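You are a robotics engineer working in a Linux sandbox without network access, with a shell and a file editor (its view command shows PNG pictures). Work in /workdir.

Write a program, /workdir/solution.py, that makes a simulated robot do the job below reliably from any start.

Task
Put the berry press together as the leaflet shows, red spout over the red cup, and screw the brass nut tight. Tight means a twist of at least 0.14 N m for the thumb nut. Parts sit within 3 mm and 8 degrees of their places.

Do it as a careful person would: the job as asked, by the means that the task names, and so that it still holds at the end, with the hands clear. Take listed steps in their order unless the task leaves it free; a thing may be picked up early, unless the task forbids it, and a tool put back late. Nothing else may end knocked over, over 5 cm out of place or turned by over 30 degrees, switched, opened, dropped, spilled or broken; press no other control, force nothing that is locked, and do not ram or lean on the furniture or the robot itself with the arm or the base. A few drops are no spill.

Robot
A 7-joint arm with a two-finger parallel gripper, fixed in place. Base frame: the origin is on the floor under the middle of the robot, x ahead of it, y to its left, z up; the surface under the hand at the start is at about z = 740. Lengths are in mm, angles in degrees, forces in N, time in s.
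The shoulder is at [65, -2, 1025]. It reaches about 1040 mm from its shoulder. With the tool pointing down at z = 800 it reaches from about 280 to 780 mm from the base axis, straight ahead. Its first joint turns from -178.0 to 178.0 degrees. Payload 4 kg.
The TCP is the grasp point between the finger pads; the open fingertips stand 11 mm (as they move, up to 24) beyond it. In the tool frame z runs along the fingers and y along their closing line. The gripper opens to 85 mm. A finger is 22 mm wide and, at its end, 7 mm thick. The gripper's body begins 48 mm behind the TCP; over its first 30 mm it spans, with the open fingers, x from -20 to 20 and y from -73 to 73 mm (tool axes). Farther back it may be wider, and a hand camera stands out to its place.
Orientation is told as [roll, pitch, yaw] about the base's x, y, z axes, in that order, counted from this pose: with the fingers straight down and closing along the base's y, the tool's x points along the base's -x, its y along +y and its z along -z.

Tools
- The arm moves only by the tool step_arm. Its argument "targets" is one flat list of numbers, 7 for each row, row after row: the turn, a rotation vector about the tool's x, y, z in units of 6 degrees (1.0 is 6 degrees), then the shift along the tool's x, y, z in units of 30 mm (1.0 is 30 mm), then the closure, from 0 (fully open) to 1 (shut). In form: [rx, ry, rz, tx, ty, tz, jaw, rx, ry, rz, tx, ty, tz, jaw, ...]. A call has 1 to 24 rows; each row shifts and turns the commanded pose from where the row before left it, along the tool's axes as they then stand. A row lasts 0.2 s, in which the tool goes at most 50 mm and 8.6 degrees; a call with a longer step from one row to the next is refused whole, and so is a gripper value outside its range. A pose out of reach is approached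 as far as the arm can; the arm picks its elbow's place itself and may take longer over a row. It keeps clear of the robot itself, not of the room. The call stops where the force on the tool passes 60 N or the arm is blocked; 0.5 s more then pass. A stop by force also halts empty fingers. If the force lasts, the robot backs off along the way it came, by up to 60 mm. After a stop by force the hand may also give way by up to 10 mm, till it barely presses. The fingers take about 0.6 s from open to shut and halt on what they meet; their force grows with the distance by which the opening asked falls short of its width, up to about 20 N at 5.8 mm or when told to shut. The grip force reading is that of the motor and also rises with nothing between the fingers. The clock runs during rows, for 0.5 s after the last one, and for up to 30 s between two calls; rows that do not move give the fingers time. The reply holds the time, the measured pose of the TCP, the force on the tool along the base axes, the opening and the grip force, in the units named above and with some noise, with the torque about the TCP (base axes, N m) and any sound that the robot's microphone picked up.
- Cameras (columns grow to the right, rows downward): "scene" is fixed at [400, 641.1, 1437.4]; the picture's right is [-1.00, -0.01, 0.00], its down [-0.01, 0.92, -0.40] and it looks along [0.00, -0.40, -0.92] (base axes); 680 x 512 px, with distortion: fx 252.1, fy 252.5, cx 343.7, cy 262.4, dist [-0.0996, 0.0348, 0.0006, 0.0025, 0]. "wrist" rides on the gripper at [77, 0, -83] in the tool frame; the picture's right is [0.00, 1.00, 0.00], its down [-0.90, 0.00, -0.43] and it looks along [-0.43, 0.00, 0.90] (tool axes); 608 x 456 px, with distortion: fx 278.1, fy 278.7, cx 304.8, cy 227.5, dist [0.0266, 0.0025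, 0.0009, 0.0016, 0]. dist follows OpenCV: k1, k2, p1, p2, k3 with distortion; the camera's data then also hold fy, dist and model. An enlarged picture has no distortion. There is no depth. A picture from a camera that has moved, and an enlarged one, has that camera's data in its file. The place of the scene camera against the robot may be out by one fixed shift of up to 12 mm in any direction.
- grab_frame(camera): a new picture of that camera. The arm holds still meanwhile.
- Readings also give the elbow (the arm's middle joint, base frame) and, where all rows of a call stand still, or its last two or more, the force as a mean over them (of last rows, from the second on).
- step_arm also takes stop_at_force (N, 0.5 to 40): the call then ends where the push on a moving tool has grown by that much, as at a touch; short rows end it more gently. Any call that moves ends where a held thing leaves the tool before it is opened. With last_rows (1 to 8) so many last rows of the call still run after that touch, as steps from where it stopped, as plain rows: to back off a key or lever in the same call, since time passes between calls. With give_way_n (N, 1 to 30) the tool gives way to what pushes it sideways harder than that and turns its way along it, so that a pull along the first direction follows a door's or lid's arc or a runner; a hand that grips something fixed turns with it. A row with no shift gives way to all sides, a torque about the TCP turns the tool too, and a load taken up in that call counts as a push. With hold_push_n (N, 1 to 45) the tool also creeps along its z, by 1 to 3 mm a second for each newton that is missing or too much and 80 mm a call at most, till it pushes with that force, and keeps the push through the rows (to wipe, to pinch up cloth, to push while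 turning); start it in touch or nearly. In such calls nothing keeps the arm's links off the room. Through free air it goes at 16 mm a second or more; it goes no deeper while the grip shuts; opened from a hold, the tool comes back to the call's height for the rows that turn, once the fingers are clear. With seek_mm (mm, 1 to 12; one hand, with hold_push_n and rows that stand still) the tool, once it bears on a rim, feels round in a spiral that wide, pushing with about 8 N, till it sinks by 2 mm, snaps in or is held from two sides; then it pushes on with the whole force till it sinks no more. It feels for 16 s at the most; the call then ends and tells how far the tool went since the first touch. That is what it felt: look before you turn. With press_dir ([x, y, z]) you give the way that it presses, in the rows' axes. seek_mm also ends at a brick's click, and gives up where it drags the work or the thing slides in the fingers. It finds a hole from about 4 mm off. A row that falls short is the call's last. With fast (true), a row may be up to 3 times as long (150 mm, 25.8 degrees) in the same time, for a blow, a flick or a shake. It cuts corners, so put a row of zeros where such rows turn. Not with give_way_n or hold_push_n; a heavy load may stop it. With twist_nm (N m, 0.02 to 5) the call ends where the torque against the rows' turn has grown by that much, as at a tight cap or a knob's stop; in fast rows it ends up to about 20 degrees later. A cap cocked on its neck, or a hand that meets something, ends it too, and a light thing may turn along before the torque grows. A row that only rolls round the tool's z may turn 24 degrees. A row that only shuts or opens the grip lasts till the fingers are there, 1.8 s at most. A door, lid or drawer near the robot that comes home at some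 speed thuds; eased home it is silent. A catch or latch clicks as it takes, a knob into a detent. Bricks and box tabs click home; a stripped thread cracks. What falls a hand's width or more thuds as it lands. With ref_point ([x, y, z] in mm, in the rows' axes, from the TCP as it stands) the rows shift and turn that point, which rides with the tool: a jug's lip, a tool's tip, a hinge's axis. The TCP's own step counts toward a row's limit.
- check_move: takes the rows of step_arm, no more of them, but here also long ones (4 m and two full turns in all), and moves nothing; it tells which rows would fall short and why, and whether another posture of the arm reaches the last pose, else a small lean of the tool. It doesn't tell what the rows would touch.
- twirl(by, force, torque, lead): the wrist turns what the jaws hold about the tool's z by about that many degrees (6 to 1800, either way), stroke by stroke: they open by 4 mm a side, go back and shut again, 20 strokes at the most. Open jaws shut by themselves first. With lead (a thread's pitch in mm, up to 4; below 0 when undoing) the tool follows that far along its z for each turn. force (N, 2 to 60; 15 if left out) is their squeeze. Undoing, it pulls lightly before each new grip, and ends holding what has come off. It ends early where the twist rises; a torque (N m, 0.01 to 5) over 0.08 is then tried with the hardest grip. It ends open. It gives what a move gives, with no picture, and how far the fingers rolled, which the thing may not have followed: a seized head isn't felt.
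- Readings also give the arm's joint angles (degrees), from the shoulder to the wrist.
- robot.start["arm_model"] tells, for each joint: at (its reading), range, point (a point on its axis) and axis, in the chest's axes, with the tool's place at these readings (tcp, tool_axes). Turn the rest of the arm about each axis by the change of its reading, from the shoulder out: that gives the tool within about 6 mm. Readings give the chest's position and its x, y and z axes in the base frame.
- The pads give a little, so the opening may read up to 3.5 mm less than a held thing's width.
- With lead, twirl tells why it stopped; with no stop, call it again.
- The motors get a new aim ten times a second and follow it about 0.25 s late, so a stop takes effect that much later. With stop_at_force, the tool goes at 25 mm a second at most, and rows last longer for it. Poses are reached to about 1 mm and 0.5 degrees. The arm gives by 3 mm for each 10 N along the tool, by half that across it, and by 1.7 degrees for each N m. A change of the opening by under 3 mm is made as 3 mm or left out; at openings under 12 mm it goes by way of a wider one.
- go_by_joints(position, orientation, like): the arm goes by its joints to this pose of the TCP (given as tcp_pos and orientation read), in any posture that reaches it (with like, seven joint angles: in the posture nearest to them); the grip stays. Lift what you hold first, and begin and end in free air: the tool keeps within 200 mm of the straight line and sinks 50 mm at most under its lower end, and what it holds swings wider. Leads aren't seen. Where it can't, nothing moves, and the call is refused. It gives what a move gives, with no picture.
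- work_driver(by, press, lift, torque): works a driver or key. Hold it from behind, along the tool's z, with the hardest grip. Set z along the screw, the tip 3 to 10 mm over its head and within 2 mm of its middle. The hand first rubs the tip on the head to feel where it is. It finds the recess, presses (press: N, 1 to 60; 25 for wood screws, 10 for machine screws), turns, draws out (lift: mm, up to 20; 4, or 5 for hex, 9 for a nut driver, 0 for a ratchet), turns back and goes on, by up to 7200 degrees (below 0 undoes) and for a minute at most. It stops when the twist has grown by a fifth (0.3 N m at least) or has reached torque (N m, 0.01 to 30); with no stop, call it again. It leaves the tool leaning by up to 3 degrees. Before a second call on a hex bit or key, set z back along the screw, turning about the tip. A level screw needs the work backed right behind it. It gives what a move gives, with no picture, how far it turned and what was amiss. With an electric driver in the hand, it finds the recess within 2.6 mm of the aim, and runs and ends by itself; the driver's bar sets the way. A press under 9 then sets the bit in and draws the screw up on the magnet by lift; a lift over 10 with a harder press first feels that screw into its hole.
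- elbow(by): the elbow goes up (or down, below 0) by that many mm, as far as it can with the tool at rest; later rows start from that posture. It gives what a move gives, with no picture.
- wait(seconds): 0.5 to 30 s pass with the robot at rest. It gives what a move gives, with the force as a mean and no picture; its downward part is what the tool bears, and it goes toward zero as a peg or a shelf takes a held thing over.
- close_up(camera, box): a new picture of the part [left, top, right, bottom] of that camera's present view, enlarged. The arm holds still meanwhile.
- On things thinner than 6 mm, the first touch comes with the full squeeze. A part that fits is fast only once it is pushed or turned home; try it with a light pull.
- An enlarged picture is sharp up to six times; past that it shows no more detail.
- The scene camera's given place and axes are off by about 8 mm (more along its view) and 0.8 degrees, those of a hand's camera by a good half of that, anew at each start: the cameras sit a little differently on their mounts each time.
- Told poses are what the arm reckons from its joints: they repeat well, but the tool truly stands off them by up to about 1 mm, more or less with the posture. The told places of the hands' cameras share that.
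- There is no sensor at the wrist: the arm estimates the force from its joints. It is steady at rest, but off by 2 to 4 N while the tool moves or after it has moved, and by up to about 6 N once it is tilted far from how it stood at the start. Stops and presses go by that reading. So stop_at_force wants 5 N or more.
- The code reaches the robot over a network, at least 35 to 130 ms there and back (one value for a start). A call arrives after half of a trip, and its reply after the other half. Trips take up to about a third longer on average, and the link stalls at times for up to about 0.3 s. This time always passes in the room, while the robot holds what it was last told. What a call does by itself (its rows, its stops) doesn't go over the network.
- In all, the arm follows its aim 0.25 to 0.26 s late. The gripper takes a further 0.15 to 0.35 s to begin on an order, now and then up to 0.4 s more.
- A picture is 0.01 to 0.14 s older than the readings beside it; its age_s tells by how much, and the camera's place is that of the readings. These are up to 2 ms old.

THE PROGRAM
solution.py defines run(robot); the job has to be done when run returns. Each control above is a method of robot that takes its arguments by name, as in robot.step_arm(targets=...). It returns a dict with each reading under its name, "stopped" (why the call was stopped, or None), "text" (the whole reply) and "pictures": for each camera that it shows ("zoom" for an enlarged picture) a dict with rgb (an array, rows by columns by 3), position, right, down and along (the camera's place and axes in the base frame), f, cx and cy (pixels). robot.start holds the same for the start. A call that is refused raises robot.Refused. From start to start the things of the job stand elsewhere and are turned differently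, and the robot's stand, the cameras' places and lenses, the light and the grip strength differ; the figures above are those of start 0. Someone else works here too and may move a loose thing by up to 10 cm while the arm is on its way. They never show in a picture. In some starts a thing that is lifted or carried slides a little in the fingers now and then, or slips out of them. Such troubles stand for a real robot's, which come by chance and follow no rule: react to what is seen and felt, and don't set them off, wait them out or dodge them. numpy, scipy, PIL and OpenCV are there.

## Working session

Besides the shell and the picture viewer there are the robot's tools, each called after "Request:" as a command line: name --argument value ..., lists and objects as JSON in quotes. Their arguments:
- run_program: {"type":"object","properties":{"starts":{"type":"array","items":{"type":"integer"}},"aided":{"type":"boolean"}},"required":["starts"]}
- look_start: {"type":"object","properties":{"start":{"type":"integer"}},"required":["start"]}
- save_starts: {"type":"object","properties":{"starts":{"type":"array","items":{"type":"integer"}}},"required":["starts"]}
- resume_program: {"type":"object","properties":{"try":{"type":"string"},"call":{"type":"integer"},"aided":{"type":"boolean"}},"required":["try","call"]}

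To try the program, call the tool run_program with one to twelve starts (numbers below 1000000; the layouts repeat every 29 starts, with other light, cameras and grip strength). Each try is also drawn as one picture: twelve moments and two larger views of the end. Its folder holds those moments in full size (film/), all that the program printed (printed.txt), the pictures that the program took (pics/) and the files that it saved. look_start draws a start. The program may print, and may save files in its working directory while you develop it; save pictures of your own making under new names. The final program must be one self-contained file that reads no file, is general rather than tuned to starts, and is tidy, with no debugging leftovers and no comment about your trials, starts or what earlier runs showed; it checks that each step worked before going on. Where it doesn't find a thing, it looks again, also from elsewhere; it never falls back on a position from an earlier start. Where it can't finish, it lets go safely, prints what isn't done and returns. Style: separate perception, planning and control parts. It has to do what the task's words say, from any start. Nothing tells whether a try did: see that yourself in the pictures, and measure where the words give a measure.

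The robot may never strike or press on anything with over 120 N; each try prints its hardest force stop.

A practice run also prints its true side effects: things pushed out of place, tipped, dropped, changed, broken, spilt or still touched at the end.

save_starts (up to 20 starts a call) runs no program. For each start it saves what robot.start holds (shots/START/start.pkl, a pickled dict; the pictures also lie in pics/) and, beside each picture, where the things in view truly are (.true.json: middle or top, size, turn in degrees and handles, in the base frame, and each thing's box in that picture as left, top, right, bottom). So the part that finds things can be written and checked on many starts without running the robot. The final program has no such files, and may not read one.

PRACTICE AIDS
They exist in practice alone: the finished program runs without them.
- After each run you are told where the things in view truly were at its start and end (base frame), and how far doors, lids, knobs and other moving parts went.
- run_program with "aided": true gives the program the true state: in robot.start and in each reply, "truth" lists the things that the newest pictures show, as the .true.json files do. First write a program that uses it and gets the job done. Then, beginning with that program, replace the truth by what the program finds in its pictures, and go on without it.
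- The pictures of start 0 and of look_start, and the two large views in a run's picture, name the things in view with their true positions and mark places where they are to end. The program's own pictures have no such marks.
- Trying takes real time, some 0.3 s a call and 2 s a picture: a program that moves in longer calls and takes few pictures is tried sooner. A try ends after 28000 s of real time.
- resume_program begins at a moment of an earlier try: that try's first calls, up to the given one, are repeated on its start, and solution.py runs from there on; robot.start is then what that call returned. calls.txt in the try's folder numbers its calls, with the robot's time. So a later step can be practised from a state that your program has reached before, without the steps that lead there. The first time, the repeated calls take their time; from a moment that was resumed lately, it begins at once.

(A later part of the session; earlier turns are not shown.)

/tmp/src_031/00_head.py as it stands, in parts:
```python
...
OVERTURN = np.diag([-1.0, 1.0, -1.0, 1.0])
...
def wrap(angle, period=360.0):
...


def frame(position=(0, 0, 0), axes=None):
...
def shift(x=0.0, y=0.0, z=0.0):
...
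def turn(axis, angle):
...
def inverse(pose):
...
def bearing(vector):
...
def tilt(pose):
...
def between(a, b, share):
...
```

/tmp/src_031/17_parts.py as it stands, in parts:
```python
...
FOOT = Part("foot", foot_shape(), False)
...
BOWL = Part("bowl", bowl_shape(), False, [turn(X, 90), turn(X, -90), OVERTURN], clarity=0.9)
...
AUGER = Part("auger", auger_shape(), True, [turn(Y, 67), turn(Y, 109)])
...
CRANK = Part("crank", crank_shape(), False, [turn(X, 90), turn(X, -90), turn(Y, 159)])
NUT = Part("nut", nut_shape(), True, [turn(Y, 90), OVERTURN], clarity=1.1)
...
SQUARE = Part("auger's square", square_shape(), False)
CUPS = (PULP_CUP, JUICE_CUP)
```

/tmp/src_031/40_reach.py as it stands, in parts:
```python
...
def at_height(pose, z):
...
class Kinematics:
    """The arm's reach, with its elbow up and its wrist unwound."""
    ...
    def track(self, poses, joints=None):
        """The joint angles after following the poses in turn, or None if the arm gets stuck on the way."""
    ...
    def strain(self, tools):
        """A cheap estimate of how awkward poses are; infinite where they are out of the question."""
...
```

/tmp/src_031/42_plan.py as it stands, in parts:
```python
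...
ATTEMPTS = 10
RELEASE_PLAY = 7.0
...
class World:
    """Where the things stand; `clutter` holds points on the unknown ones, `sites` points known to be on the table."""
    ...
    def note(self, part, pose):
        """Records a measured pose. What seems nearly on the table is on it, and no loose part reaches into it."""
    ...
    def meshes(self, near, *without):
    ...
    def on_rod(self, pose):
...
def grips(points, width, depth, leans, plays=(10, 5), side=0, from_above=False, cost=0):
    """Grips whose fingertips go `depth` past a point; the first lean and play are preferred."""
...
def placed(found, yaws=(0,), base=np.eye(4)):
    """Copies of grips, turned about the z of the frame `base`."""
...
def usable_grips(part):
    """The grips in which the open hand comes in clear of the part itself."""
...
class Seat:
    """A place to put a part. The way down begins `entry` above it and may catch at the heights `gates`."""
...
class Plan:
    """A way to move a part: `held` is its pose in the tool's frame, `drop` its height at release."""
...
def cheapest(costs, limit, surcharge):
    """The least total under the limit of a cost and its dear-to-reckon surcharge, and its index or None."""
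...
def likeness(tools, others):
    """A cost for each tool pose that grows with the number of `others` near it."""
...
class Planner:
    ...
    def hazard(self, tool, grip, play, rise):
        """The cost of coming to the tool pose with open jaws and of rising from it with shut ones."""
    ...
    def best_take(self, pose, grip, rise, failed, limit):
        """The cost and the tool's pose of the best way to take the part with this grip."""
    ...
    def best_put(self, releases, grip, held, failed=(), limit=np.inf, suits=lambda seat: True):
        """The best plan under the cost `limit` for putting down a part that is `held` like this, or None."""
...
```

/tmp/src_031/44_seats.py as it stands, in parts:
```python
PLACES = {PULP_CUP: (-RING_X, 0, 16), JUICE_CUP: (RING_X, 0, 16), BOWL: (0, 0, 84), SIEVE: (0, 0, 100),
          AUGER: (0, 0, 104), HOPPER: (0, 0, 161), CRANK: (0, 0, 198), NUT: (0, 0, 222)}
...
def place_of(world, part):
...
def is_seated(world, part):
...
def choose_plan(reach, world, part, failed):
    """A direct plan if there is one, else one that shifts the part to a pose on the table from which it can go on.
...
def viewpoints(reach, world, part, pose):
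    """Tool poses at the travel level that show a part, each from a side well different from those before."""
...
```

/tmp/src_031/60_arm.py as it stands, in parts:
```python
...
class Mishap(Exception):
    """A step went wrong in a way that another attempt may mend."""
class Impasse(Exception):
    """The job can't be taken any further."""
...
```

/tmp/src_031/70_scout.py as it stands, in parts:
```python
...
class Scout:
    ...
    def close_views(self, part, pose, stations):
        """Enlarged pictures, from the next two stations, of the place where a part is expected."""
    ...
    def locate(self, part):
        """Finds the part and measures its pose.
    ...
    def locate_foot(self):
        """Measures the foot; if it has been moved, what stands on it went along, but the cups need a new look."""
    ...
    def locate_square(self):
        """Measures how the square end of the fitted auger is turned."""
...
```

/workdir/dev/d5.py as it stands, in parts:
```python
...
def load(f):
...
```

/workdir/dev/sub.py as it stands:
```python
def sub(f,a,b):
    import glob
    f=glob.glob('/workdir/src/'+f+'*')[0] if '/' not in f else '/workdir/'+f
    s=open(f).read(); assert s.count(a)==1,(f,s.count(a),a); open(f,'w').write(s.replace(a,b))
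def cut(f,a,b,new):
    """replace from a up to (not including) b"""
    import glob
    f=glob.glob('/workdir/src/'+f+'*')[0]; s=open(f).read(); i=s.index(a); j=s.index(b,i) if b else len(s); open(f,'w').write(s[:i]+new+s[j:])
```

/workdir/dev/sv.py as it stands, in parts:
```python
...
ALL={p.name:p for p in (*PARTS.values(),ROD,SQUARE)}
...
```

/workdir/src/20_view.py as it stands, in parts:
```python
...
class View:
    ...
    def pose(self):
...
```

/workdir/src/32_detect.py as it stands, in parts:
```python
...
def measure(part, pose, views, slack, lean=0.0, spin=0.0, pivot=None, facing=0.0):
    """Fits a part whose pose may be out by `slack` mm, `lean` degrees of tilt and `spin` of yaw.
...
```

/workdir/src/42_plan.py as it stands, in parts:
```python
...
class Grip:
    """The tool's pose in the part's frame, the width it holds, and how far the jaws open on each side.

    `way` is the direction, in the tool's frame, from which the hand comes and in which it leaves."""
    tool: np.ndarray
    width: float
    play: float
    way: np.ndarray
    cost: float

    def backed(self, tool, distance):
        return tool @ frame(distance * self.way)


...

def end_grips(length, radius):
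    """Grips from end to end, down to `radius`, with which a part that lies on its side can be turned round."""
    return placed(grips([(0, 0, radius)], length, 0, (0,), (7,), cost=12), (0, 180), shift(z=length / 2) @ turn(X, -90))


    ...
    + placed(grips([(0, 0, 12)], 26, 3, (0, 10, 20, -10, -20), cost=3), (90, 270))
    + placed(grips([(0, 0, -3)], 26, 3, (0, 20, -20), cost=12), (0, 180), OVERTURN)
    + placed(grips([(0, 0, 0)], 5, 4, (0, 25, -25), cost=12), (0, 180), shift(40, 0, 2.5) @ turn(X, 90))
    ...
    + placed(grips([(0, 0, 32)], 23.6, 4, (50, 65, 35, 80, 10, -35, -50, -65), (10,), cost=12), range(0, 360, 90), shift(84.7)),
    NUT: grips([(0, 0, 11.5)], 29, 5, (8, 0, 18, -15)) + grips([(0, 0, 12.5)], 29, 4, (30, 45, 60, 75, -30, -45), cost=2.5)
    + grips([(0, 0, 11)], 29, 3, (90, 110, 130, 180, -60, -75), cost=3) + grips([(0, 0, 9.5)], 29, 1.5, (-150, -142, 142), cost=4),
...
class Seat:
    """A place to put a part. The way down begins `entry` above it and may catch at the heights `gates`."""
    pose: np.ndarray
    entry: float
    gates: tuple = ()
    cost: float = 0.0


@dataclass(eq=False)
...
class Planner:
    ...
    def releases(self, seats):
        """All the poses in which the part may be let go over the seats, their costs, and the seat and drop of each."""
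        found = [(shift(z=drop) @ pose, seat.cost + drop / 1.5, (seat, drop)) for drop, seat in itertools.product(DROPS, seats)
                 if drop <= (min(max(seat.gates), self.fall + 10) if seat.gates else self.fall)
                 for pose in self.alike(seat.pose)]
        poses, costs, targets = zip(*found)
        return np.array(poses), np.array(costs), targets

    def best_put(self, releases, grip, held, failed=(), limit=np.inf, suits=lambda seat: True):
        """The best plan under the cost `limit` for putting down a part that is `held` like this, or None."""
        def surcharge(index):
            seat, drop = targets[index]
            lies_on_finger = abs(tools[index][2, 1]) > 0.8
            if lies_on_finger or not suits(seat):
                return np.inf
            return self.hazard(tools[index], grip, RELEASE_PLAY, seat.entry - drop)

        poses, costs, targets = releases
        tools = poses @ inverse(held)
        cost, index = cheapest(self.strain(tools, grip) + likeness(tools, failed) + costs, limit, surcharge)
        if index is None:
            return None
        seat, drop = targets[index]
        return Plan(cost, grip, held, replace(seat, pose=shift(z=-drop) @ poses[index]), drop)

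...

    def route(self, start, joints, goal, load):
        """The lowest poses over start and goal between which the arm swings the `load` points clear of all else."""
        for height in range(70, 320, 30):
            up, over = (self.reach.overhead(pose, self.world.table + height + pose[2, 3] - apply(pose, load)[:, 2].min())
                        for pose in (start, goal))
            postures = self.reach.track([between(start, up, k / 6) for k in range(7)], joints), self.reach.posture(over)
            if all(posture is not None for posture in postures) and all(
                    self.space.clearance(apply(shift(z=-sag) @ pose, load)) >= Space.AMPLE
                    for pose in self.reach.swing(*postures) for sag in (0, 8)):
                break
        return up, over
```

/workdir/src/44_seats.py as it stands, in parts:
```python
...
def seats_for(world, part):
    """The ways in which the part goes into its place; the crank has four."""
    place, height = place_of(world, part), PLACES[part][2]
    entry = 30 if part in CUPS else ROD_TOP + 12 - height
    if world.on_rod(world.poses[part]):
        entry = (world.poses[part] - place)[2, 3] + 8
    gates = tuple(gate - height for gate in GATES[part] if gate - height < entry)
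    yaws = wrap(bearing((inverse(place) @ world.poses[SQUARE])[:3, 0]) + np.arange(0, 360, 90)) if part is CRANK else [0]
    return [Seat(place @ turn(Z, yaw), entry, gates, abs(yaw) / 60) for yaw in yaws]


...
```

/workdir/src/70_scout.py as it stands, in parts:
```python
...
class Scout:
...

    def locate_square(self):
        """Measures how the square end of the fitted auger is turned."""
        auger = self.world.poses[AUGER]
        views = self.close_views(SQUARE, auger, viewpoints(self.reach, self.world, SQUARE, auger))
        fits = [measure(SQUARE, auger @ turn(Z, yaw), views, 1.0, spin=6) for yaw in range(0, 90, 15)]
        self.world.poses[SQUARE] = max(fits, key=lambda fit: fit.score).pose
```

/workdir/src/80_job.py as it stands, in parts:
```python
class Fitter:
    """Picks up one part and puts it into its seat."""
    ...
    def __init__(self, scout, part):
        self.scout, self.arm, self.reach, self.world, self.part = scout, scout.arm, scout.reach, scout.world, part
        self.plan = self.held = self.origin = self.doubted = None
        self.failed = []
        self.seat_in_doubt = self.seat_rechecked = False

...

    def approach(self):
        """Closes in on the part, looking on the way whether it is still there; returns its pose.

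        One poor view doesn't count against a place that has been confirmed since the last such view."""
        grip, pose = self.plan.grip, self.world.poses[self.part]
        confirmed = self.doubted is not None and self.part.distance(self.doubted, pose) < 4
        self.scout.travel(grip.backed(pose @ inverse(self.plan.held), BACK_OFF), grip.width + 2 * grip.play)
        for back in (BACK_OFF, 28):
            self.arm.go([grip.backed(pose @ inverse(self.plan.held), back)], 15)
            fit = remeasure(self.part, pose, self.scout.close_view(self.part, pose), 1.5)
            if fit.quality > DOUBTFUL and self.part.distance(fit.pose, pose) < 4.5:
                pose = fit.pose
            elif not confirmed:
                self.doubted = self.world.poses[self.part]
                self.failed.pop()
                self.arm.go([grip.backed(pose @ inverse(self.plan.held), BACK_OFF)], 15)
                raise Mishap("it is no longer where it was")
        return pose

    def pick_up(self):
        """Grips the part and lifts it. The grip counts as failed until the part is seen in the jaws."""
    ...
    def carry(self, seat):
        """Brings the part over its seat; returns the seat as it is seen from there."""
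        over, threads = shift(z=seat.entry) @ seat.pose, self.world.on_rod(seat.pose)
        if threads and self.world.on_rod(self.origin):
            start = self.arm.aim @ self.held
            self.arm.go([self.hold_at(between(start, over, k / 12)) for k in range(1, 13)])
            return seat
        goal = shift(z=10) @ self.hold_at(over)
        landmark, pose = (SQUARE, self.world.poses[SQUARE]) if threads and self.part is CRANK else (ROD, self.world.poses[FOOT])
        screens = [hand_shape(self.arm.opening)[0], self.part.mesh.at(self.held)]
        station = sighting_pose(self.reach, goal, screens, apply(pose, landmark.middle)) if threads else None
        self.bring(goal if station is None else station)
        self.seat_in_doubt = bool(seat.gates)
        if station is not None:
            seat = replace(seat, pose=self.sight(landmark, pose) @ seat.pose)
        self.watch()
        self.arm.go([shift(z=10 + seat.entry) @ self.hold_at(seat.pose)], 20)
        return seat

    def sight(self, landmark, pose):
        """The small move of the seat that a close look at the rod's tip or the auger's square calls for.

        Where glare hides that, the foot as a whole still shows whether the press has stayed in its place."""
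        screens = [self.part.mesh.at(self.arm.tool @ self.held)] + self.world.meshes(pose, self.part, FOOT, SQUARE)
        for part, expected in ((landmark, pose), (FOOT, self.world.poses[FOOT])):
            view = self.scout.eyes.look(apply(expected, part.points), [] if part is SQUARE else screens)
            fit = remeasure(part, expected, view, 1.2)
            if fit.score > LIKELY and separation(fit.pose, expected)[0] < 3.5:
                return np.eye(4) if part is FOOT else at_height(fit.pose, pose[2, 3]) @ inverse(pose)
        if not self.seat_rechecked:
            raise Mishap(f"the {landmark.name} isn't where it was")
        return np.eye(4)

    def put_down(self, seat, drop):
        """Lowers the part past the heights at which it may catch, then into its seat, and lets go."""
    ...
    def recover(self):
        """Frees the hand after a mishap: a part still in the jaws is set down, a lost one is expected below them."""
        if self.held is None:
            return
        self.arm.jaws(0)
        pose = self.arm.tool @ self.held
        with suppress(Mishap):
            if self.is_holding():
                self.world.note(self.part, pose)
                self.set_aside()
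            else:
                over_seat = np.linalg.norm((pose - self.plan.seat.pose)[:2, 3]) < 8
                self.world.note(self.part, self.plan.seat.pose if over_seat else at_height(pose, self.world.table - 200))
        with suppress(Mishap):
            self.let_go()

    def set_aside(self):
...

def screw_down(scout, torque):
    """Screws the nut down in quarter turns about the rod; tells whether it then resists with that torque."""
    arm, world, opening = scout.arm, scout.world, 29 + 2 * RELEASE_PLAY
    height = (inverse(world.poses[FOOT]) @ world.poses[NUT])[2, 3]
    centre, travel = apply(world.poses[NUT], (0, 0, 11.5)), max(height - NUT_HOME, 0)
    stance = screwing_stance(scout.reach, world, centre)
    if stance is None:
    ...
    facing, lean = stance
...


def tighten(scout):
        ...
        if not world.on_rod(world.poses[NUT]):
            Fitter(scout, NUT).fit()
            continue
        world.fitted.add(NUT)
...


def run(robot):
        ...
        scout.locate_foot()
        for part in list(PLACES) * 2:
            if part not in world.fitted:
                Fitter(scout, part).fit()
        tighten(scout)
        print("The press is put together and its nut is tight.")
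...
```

```bash
cd /workdir; grep -n "SQUARE" src/*.py dev/trace.py | cut -c1-170; python - <<'E'
exec(open('/workdir/dev/sub.py').read())
cut('70','    def locate_square',None,'''    def locate_square(self):
        """Measures how the square end of the fitted auger is turned."""
        auger = self.world.poses[AUGER]
        views = self.close_views(SQUARE, auger, viewpoints(self.reach, self.world, SQUARE, auger))
        fit = max((measure(SQUARE, auger @ turn(Z, yaw), views, 1.0, spin=6) for yaw in range(0, 90, 15)), key=lambda fit: fit.score)
        self.world.poses[AUGER] = frame(place_of(self.world, AUGER)[:3, 3]) @ turn(Z, bearing(fit.pose[:3, 0]))
''')
sub('44','world.poses[SQUARE]','world.poses[AUGER]')
sub('44','''    return [Seat(place @ turn(Z, yaw), entry, gates, abs(yaw) / 60) for yaw in yaws]''','''    fall = 4 if part is CRANK else max(gates)  # the crank cants and jams unless it is well on the square
    return [Seat(place @ turn(Z, yaw), entry, gates, abs(yaw) / 60, fall) for yaw in yaws]''')
sub('80','(SQUARE, self.world.poses[SQUARE])','(SQUARE, self.world.poses[AUGER])')
sub('80','self.world.meshes(pose, self.part, FOOT, SQUARE)','self.world.meshes(pose, self.part, FOOT)')
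sub('42','''    """A place to put a part. The way down begins `entry` above it and may catch at the heights `gates`."""''','''    """A place to put a part. The way down begins `entry` above it and may catch at the heights `gates`;
    the part may be let go from as high as `fall`."""''')
sub('42','''    gates: tuple = ()
    cost: float = 0.0
''','''    gates: tuple = ()
    cost: float = 0.0
    fall: float = np.inf
''')
sub('42','if drop <= (min(max(seat.gates), self.fall + 10) if seat.gates else self.fall)','if drop <= min(seat.fall, self.fall + (10 if seat.gates else 0))')
sub('42','''    `way` is the direction, in the tool's frame, from which the hand comes and in which it leaves."""''','''    `way` is the direction, in the tool's frame, from which the hand comes and in which it leaves.
    A `makeshift` grip is good enough only for laying the part anew on the table."""''')
sub('42','''    way: np.ndarray
    cost: float
''','''    way: np.ndarray
    cost: float
    makeshift: bool = False
''')
sub('42','''def end_grips(length''','''def makeshifts(found):
    return [replace(grip, cost=grip.cost + 12, makeshift=True) for grip in found]


def end_grips(length''')
sub('42','''    return placed(grips([(0, 0, radius)], length, 0, (0,), (7,), cost=12), (0, 180), shift(z=length / 2) @ turn(X, -90))''','''    return makeshifts(placed(grips([(0, 0, radius)], length, 0, (0,), (7,)), (0, 180), shift(z=length / 2) @ turn(X, -90)))''')
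cut('42','''    + placed(grips([(0, 0, -3)], 26''','''    NUT: grips''','''    + makeshifts(placed(grips([(0, 0, -3)], 26, 3, (0, 20, -20)), (0, 180), OVERTURN)
                 + placed(grips([(0, 0, 0)], 5, 4, (0, 25, -25)), (0, 180), shift(40, 0, 2.5) @ turn(X, 90))
                 + placed(grips([(0, 0, 0)], 5, 4, (0, 25, -25)), (0, 180), shift(40, 0, 2.5) @ turn(X, -90))
                 + placed(grips([(0, 0, 32)], 23.6, 4, (50, 65, 35, 80, 10, -35, -50, -65), (10,)), range(0, 360, 90), shift(84.7))),
''')
cut('42','    def best_put','    def route','''    def best_put(self, releases, grip, held, failed=(), limit=np.inf, suits=lambda seat: True, start=None):
        """The best plan under the cost `limit` for putting down a part that is `held` like this, or None.

        A part that stays on the rod has to get there straight from the tool's pose `start`."""
        def surcharge(index):
            (seat, drop), tool = targets[index], tools[index]
            lies_on_finger = abs(tool[2, 1]) > 0.8
            if lies_on_finger or (grip.makeshift and seat.gates) or not suits(seat):
                return np.inf
            if start is not None and self.reach.track([between(start, tool, k / 6) for k in range(7)]) is None:
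                return np.inf
            return self.hazard(tool, grip, RELEASE_PLAY, seat.entry - drop)

        poses, costs, targets = releases
        tools = poses @ inverse(held)
        turning = 0 if start is None else 4 * np.linalg.norm((tools - start)[:, :3, :3], axis=(1, 2)) ** 2
        cost, index = cheapest(self.strain(tools, grip) + likeness(tools, failed) + turning + costs, limit, surcharge)
        if index is None:
            return None
        seat, drop = targets[index]
        return Plan(cost, grip, held, replace(seat, pose=shift(z=-drop) @ poses[index]), drop)

    def transfers(self, pose, seats, failed=(), **options):
        """Better and better plans from the pose to one of the seats, unlike the `failed` tool poses."""
        if not seats:
            return
        least, releases, rise = np.inf, self.releases(seats), self.world.rise(pose, seats[0].pose)
        slides = self.world.on_rod(pose) and self.world.on_rod(seats[0].pose)
        for grip in sorted(usable_grips(self.part), key=lambda grip: grip.cost):
            cost, tool = self.best_take(pose, grip, rise, failed, least - grip.cost - releases[1].min())
            if tool is not None:
                plan = self.best_put(releases, grip, inverse(tool) @ pose, failed, least - grip.cost - cost,
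                                     start=tool if slides else None, **options)
                if plan:
                    least = grip.cost + cost + plan.cost
                    yield plan

''')
E
cat > dev/p8.py <<'E'
"""Plans for traced worlds: run:w:part ..."""
exec(open('/workdir/dev/sv.py').read())
import os
def world_of(run,k):
    s=int(run.split('start')[1]); W,C,V=pickle.load(open(f'/workdir/runs/{run}/w{int(k):03d}.pkl','rb'))
    K=Kinematics(pickle.load(open(f'/workdir/shots/{s%29 if s%29<15 else 0}/start.pkl','rb')))
    w=World(W['foot'][2,3]); w.poses={ALL[n]:q for n,q in W.items()}; w.clutter=C; w.sites=[v[:2] for v in V]+[q[:2,3] for q in W.values()]
    if SQUARE in w.poses: w.poses[AUGER]=frame(place_of(w,AUGER)[:3,3])@turn(Z,bearing(w.poses.pop(SQUARE)[:3,0]))
    return K,w
def show(K,w,part,p):
    f=lambda T:f"{wrap(bearing(T[:3,0])-K.bearing(T)):.0f}/{180-tilt(T):.0f}"
    return None if p is None else f"c{p.cost:.1f} {f(w.poses[part]@inverse(p.held))}>{f(p.seat.pose@inverse(p.held))} d{p.drop} w{p.grip.width} seat{p.seat.pose[:3,3].round()} yaw{wrap(bearing(p.seat.pose[:3,0])-bearing(w.poses[FOOT][:3,0])):.0f}"
if __name__=='__main__':
  for a in sys.argv[1:]:
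    run,k,name=a.split(':'); K,w=world_of(run,k); part=[p for p in PLACES if p.name.startswith(name)][0]
    t=time.time(); print(a,show(K,w,part,choose_plan(K,w,part,[])),f'{time.time()-t:.1f}s')
E
OMP_NUM_THREADS=1 python dev/p8.py 032_start102:64:crank 032_start102:73:crank 032_start102:77:crank
```

```text
src/17_parts.py:36:SQUARE = Part("auger's square", square_shape(), False)
src/44_seats.py:28:    yaws = wrap(bearing((inverse(place) @ world.poses[SQUARE])[:3, 0]) + np.arange(0, 360, 90)) if part is CRANK else [0]
src/70_scout.py:135:        views = self.close_views(SQUARE, auger, viewpoints(self.reach, self.world, SQUARE, auger))
src/70_scout.py:136:        fits = [measure(SQUARE, auger @ turn(Z, yaw), views, 1.0, spin=6) for yaw in range(0, 90, 15)]
src/70_scout.py:137:        self.world.poses[SQUARE] = max(fits, key=lambda fit: fit.score).pose
src/80_job.py:104:        landmark, pose = (SQUARE, self.world.poses[SQUARE]) if threads and self.part is CRANK else (ROD, self.world.poses[FOOT])
src/80_job.py:119:        screens = [self.part.mesh.at(self.arm.tool @ self.held)] + self.world.meshes(pose, self.part, FOOT, SQUARE)
src/80_job.py:121:            view = self.scout.eyes.look(apply(expected, part.points), [] if part is SQUARE else screens)
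dev/trace.py:21:        ref=apply(fit.pose,part.middle if part is not ROD and part is not SQUARE else (FOOT if part is ROD else AUGER).middle)
dev/trace.py:22:        e=f"err{_f(ref-np.array(t['centre']))} ttilt {t.get('tilt')} dyaw {wrap(bearing(fit.pose[:3,0])-t['yaw'],90 if part is SQUARE else 360):.1f}" 
032_start102:64:crank c4.6 82/20>-18/20 d0 w26 seat[435. 602. 938.] yaw81 1.9s
032_start102:73:crank c4.8 -18/13>-18/20 d0 w26 seat[435. 602. 938.] yaw81 0.4s
032_start102:77:crank c3.5 26/38>-83/65 d0 w23.6 seat[321. 455. 740.] yaw11 0.9s
```

```bash
cd /workdir; python - <<'E'
exec(open('/workdir/dev/sub.py').read())
cut('80','        self.failed = []','    def approach','''        self.failed, self.attempts, self.trouble = [], 0, "it wouldn't stay in its place"
        self.seat_in_doubt = self.seat_rechecked = False

    def advance(self):
        """Notes the part as fitted if the pictures show it in its place, and else makes one attempt at that."""
        self.scout.locate(self.part)
        if is_seated(self.world, self.part):
            self.world.fitted.add(self.part)
        elif self.seat_in_doubt:
            self.scout.locate_foot()
            self.seat_in_doubt, self.seat_rechecked = False, True
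        elif self.attempts == ATTEMPTS:
            raise Impasse(f"the {self.part.name} could not be fitted: {self.trouble}")
        else:
            self.attempts += 1
            try:
                self.attempt()
            except (Mishap, self.arm.robot.Refused) as mishap:
                self.trouble = mishap
                self.recover()

    def attempt(self):
        if self.part is CRANK and not self.world.on_rod(self.world.poses[CRANK]):
            self.scout.locate_square()
        self.plan = choose_plan(self.reach, self.world, self.part, self.failed)
        if self.plan is None:
            raise Mishap("there is no safe way to take hold of it")
        self.pick_up()
        self.put_down(self.carry(self.plan.seat), self.plan.drop)

''')
sub('80','''                self.world.note(self.part, self.plan.seat.pose if over_seat else at_height(pose, self.world.table - 200))
''','''                self.world.note(self.part, self.plan.seat.pose if over_seat else at_height(pose, self.world.table - 200))
                if BOWL not in self.world.fitted:
                    self.world.fitted -= set(CUPS)
''')
sub('80','''        """Frees the hand after a mishap: a part still in the jaws is set down, a lost one is expected below them."""''','''        """Frees the hand after a mishap. A part still in the jaws is set down; a lost one is expected below them,
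        and it may have struck the cups."""''')
sub('80','''def screw_down(''','''def assemble(scout):
    """Works on the first part of the leaflet's order that isn't known to be in its place, until there is none."""
    fitters = [Fitter(scout, part) for part in PLACES]
    while waiting := [fitter for fitter in fitters if fitter.part not in scout.world.fitted]:
        waiting[0].advance()


def screw_down(''')
sub('80','''            Fitter(scout, NUT).fit()
''','''            assemble(scout)
''')
sub('80','''        for part in list(PLACES) * 2:
            if part not in world.fitted:
                Fitter(scout, part).fit()
''','''        assemble(scout)
''')
E
sed -n '/^_S.setdefault\|^Mishap.__init__/,$p' dev/trace.py | head -30; grep -n "Fitter\|\.fit\b" dev/*.sh dev/flip*.py dev/sa*.py 2>/dev/null | head
```

```text
Mishap.__init__=_mishap
_run=run
class _Robot:
    def __init__(s,r): s.r=r
    def __getattr__(s,n):
        f=getattr(s.r,n)
        if n in ('elbow','go_by_joints'):
            def e(**k):
                a=_S['arm']; j=a.reading['joint angles']
                try: r=f(**k)
                except Exception as x: _log('  REFUSED',n,x,_f(j,0),_f(k.get('like',0),0)); raise
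                (n=='elbow' or r['stopped'] or np.abs(np.array(r['joint angles'])-k['like']).max()>20 or abs(j[2])>25 or abs(j[4])>110) and _log('  ',n,_f(j,0),'->',_f(r['joint angles'],0),_f(separation(a.tool,tool_pose(r))),round(r['time']-a.reading['time'],1),r['stopped'] or ''); return r
            return e
        if n not in ('grab_frame','close_up'): return f
        def g(**k):
            r=f(**k); _S['truth'].update({t['name']:t for t in r.get('truth') or []}); return r
        return g
def run(robot):
    robot=_Robot(robot)
    try: _run(robot)
    except Exception: _log(_tb.format_exc()); print(_tb.format_exc()[-600:])
    print(_S.get('mishaps'),round(_time.process_time()))
dev/flip.py:4:    world=scout.world; f=Fitter(scout,part)
dev/flip.py:30:            Fitter(scout,part).fit(); _log('FITTED',part.name); out.append(part.name[:5]+' ok')
dev/sab.py:4:_dropped=set(); _carry=Fitter.carry
dev/sab.py:27:Fitter.carry=_sab_carry
dev/sab.py:29:_fit=Fitter.fit
dev/sab.py:36:Fitter.fit=_sab_fit
```

```bash
cd /workdir && ls && wc -l src/* && cat dev/build.sh && cat src/80_job.py
```

```text
dev
pics
runs
shots
solution.py
src
start0
view
   107 src/00_head.py
    80 src/10_mesh.py
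    98 src/15_shapes.py
    37 src/17_parts.py
   187 src/20_view.py
   127 src/25_fit.py
    56 src/30_calibrate.py
   215 src/32_detect.py
   109 src/40_reach.py
   330 src/42_plan.py
   130 src/44_seats.py
   151 src/60_arm.py
   137 src/70_scout.py
   251 src/80_job.py
  2015 total
#!/bin/bash
cd /workdir; cat src/*.py > solution.py; [ "$1" = final ] || cat dev/trace.py >> solution.py; python -c "exec(open('solution.py').read())" 
rm -f log.txt


class Fitter:
    """Picks up one part and puts it into its seat."""

    NUDGES = ((0, 0, 0), (0, 0, 0), (1.3, 0, 3), (-1.3, 0, -3), (0, 1.3, 3), (0, -1.3, -3),
              (1.9, 1.9, 0), (-1.9, -1.9, 0), (1.9, -1.9, 0), (-1.9, 1.9, 0))

    def __init__(self, scout, part):
        self.scout, self.arm, self.reach, self.world, self.part = scout, scout.arm, scout.reach, scout.world, part
        self.plan = self.held = self.origin = self.doubted = None
        self.failed, self.attempts, self.trouble = [], 0, "it wouldn't stay in its place"
        self.seat_in_doubt = self.seat_rechecked = False

    def advance(self):
        """Notes the part as fitted if the pictures show it in its place, and else makes one attempt at that."""
        self.scout.locate(self.part)
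        if is_seated(self.world, self.part):
            self.world.fitted.add(self.part)
        elif self.seat_in_doubt:
            self.scout.locate_foot()
            self.seat_in_doubt, self.seat_rechecked = False, True
        elif self.attempts == ATTEMPTS:
            raise Impasse(f"the {self.part.name} could not be fitted: {self.trouble}")
        else:
            self.attempts += 1
            try:
                self.attempt()
            except (Mishap, self.arm.robot.Refused) as mishap:
                self.trouble = mishap
                self.recover()

    def attempt(self):
        if self.part is CRANK and not self.world.on_rod(self.world.poses[CRANK]):
            self.scout.locate_square()
        self.plan = choose_plan(self.reach, self.world, self.part, self.failed)
        if self.plan is None:
            raise Mishap("there is no safe way to take hold of it")
        self.pick_up()
        self.put_down(self.carry(self.plan.seat), self.plan.drop)

    def approach(self):
        """Closes in on the part, looking on the way whether it is still there; returns its pose.

        One poor view doesn't count against a place that has been confirmed since the last such view."""
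        grip, pose = self.plan.grip, self.world.poses[self.part]
        confirmed = self.doubted is not None and self.part.distance(self.doubted, pose) < 4
        self.scout.travel(grip.backed(pose @ inverse(self.plan.held), BACK_OFF), grip.width + 2 * grip.play)
        for back in (BACK_OFF, 28):
            self.arm.go([grip.backed(pose @ inverse(self.plan.held), back)], 15)
            fit = remeasure(self.part, pose, self.scout.close_view(self.part, pose), 1.5)
            if fit.quality > DOUBTFUL and self.part.distance(fit.pose, pose) < 4.5:
                pose = fit.pose
            elif not confirmed:
                self.doubted = self.world.poses[self.part]
                self.failed.pop()
                self.arm.go([grip.backed(pose @ inverse(self.plan.held), BACK_OFF)], 15)
                raise Mishap("it is no longer where it was")
        return pose

    def pick_up(self):
        """Grips the part and lifts it. The grip counts as failed until the part is seen in the jaws."""
        self.failed.append(self.world.poses[self.part] @ inverse(self.plan.held))
        grip, pose = self.plan.grip, self.approach()
        if not self.arm.feel(pose @ inverse(self.plan.held), 9):
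            self.arm.follow([grip.backed(self.arm.aim, BACK_OFF)], 10)
            raise Mishap("the hand met something on its way")
        self.arm.jaws(0)
        if abs(self.arm.opening - grip.width) > 6:
            self.let_go()
            raise Mishap("the jaws didn't close on it as planned")
        self.held, self.origin = inverse(self.arm.tool) @ pose, pose
        self.arm.go([shift(z=self.world.rise(pose, self.plan.seat.pose)) @ self.arm.aim], 8)
        self.watch()
        self.failed.pop()

    def watch(self):
        """Measures the part in the jaws and returns its pose."""
        view = self.scout.close_view(self.part, self.arm.tool @ self.held, 10)
        tool = self.scout.eyes.tool_at(view)
        fit = follow_in_hand(self.part, tool @ self.held, view, tool)
        if fit.quality < DOUBTFUL or not self.is_holding():
            raise Mishap("it isn't in the jaws as it should be")
        self.held = inverse(tool) @ fit.pose
        return fit.pose

    def is_holding(self):
        return self.held is not None and self.arm.opening > self.plan.grip.width / 2

    def hold_at(self, pose):
        """The tool's pose that puts the held part at this pose."""
        return pose @ inverse(self.held)

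    def bring(self, goal):
        """Takes the tool to the goal by a way on which the held part clears everything."""
        load = np.vstack([apply(self.held, self.part.points), hand_points(self.plan.grip.width)])
        self.arm.transit(*Planner(self.reach, self.world, self.part).route(self.arm.aim, self.arm.joints, goal, load), goal)

    def carry(self, seat):
        """Brings the part over its seat; returns the seat as it is seen from there."""
        over, threads = shift(z=seat.entry) @ seat.pose, self.world.on_rod(seat.pose)
        if threads and self.world.on_rod(self.origin):
            start = self.arm.aim @ self.held
            self.arm.go([self.hold_at(between(start, over, k / 12)) for k in range(1, 13)])
            return seat
        goal = shift(z=10) @ self.hold_at(over)
        landmark, pose = (SQUARE, self.world.poses[AUGER]) if threads and self.part is CRANK else (ROD, self.world.poses[FOOT])
        screens = [hand_shape(self.arm.opening)[0], self.part.mesh.at(self.held)]
        station = sighting_pose(self.reach, goal, screens, apply(pose, landmark.middle)) if threads else None
        self.bring(goal if station is None else station)
        self.seat_in_doubt = bool(seat.gates)
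        if station is not None:
            seat = replace(seat, pose=self.sight(landmark, pose) @ seat.pose)
        self.watch()
        self.arm.go([shift(z=10 + seat.entry) @ self.hold_at(seat.pose)], 20)
        return seat

    def sight(self, landmark, pose):
        """The small move of the seat that a close look at the rod's tip or the auger's square calls for.

        Where glare hides that, the foot as a whole still shows whether the press has stayed in its place."""
        screens = [self.part.mesh.at(self.arm.tool @ self.held)] + self.world.meshes(pose, self.part, FOOT)
        for part, expected in ((landmark, pose), (FOOT, self.world.poses[FOOT])):
            view = self.scout.eyes.look(apply(expected, part.points), [] if part is SQUARE else screens)
            fit = remeasure(part, expected, view, 1.2)
            if fit.score > LIKELY and separation(fit.pose, expected)[0] < 3.5:
                return np.eye(4) if part is FOOT else at_height(fit.pose, pose[2, 3]) @ inverse(pose)
        if not self.seat_rechecked:
            raise Mishap(f"the {landmark.name} isn't where it was")
        return np.eye(4)

    def put_down(self, seat, drop):
        """Lowers the part past the heights at which it may catch, then into its seat, and lets go."""
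        def lower(pose, height):
            self.arm.feel(self.hold_at(shift(z=height) @ pose))
            return self.watch()[2, 3] < pose[2, 3] + height + 3.2

        for gate in seat.gates:
            for x, y, yaw in self.NUDGES:
                lower(seat.pose, gate + 6)
                if lower(seat.pose @ shift(x, y) @ turn(Z, 0 if self.part.is_round else yaw), max(gate - 8, drop)):
                    break
            else:
                self.failed.append(self.arm.aim)
                raise Mishap("it catches on the way into its place")
        self.arm.feel(self.hold_at(shift(z=drop - 1) @ seat.pose))
        self.world.note(self.part, seat.pose)
        self.let_go()

    def let_go(self):
        grip = self.plan.grip
        self.held = None
        self.arm.jaws(grip.width + 2 * RELEASE_PLAY)
        self.arm.go([grip.backed(self.arm.aim, BACK_OFF)], 12)

    def recover(self):
        """Frees the hand after a mishap. A part still in the jaws is set down; a lost one is expected below them,
        and it may have struck the cups."""
        if self.held is None:
            return
        self.arm.jaws(0)
        pose = self.arm.tool @ self.held
        with suppress(Mishap):
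            if self.is_holding():
                self.world.note(self.part, pose)
                self.set_aside()
            else:
                over_seat = np.linalg.norm((pose - self.plan.seat.pose)[:2, 3]) < 8
                self.world.note(self.part, self.plan.seat.pose if over_seat else at_height(pose, self.world.table - 200))
                if BOWL not in self.world.fitted:
                    self.world.fitted -= set(CUPS)
        with suppress(Mishap):
            self.let_go()

    def set_aside(self):
        """Lowers the held part onto a free place on the table, or else onto the place that it came from."""
        planner, seats = Planner(self.reach, self.world, self.part), table_seats(self.world, self.part)
        plan = seats and planner.best_put(planner.releases(seats), self.plan.grip, self.held)
        pose = plan.seat.pose if plan else self.origin
        if self.world.on_rod(self.arm.aim @ self.held):
            self.arm.go([shift(z=self.world.rise(self.arm.aim @ self.held, pose) + 10) @ self.arm.aim], 8)
        if not self.world.on_rod(pose):
            self.bring(shift(z=50) @ self.hold_at(pose))
        self.arm.feel(shift(z=-4) @ self.hold_at(pose))
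        self.world.note(self.part, pose)


def assemble(scout):
    """Works on the first part of the leaflet's order that isn't known to be in its place, until there is none."""
    fitters = [Fitter(scout, part) for part in PLACES]
    while waiting := [fitter for fitter in fitters if fitter.part not in scout.world.fitted]:
        waiting[0].advance()


def screw_down(scout, torque):
    """Screws the nut down in quarter turns about the rod; tells whether it then resists with that torque."""
    arm, world, opening = scout.arm, scout.world, 29 + 2 * RELEASE_PLAY
    height = (inverse(world.poses[FOOT]) @ world.poses[NUT])[2, 3]
    centre, travel = apply(world.poses[NUT], (0, 0, 11.5)), max(height - NUT_HOME, 0)
    stance = screwing_stance(scout.reach, world, centre)
    if stance is None:
        raise Impasse("the hand can't turn the nut where the press stands")
    facing, lean = stance
    scout.travel(nut_hold(centre, facing, lean) @ shift(z=-BACK_OFF), opening)
    try:
        if not arm.feel(nut_hold(centre, facing, lean)):
            raise Mishap("the hand met something on its way to the nut")
        for stroke in range(int(4 * travel / THREAD_PITCH) + 6):
            level = centre - Z * min(stroke * THREAD_PITCH / 4, travel)
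            arc = [nut_hold(level, facing + angle, lean) for angle in STROKE]
            arm.go(arc[::-1] if stroke else arc[5::-1])
            arm.jaws(0)
            arm.follow(arc[1:])
            arm.jaws(opening)
        arm.go(arc[:5:-1])
        return arm.meets_twist(torque)
    finally:
        arm.jaws(opening)
        arm.go([arm.aim @ shift(z=-BACK_OFF)], 12)


def tighten(scout):
    """Turns the nut until it resists and the pictures show it down on the crank."""
    world = scout.world
    for torque in (0.22, 0.22, 0.22, 0.2, 0.18, 0.17):
        resists = False
        with suppress(Mishap):
            resists = screw_down(scout, torque)
        scout.locate(NUT)
        if not world.on_rod(world.poses[NUT]):
            assemble(scout)
            continue
        world.fitted.add(NUT)
        if resists and (inverse(world.poses[FOOT]) @ world.poses[NUT])[2, 3] < NUT_HOME + 3:
            return
    raise Impasse("the nut did not come tight")


def run(robot):
    arm, world = Arm(robot), World(740.0)
    scout = Scout(arm, world)
    try:
        scout.survey(scout.find_foot())
        scout.locate_foot()
        assemble(scout)
        tighten(scout)
        print("The press is put together and its nut is tight.")
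    except (Impasse, robot.Refused) as trouble:
        arm.follow([at_height(arm.aim, max(arm.aim[2, 3], world.travel_level))])
        missing = [part.name for part in PLACES if part not in world.fitted]
        print(f"Not done: {trouble}. Still to fit: {', '.join(missing) or 'nothing'}; the nut is not known to be tight.")
```

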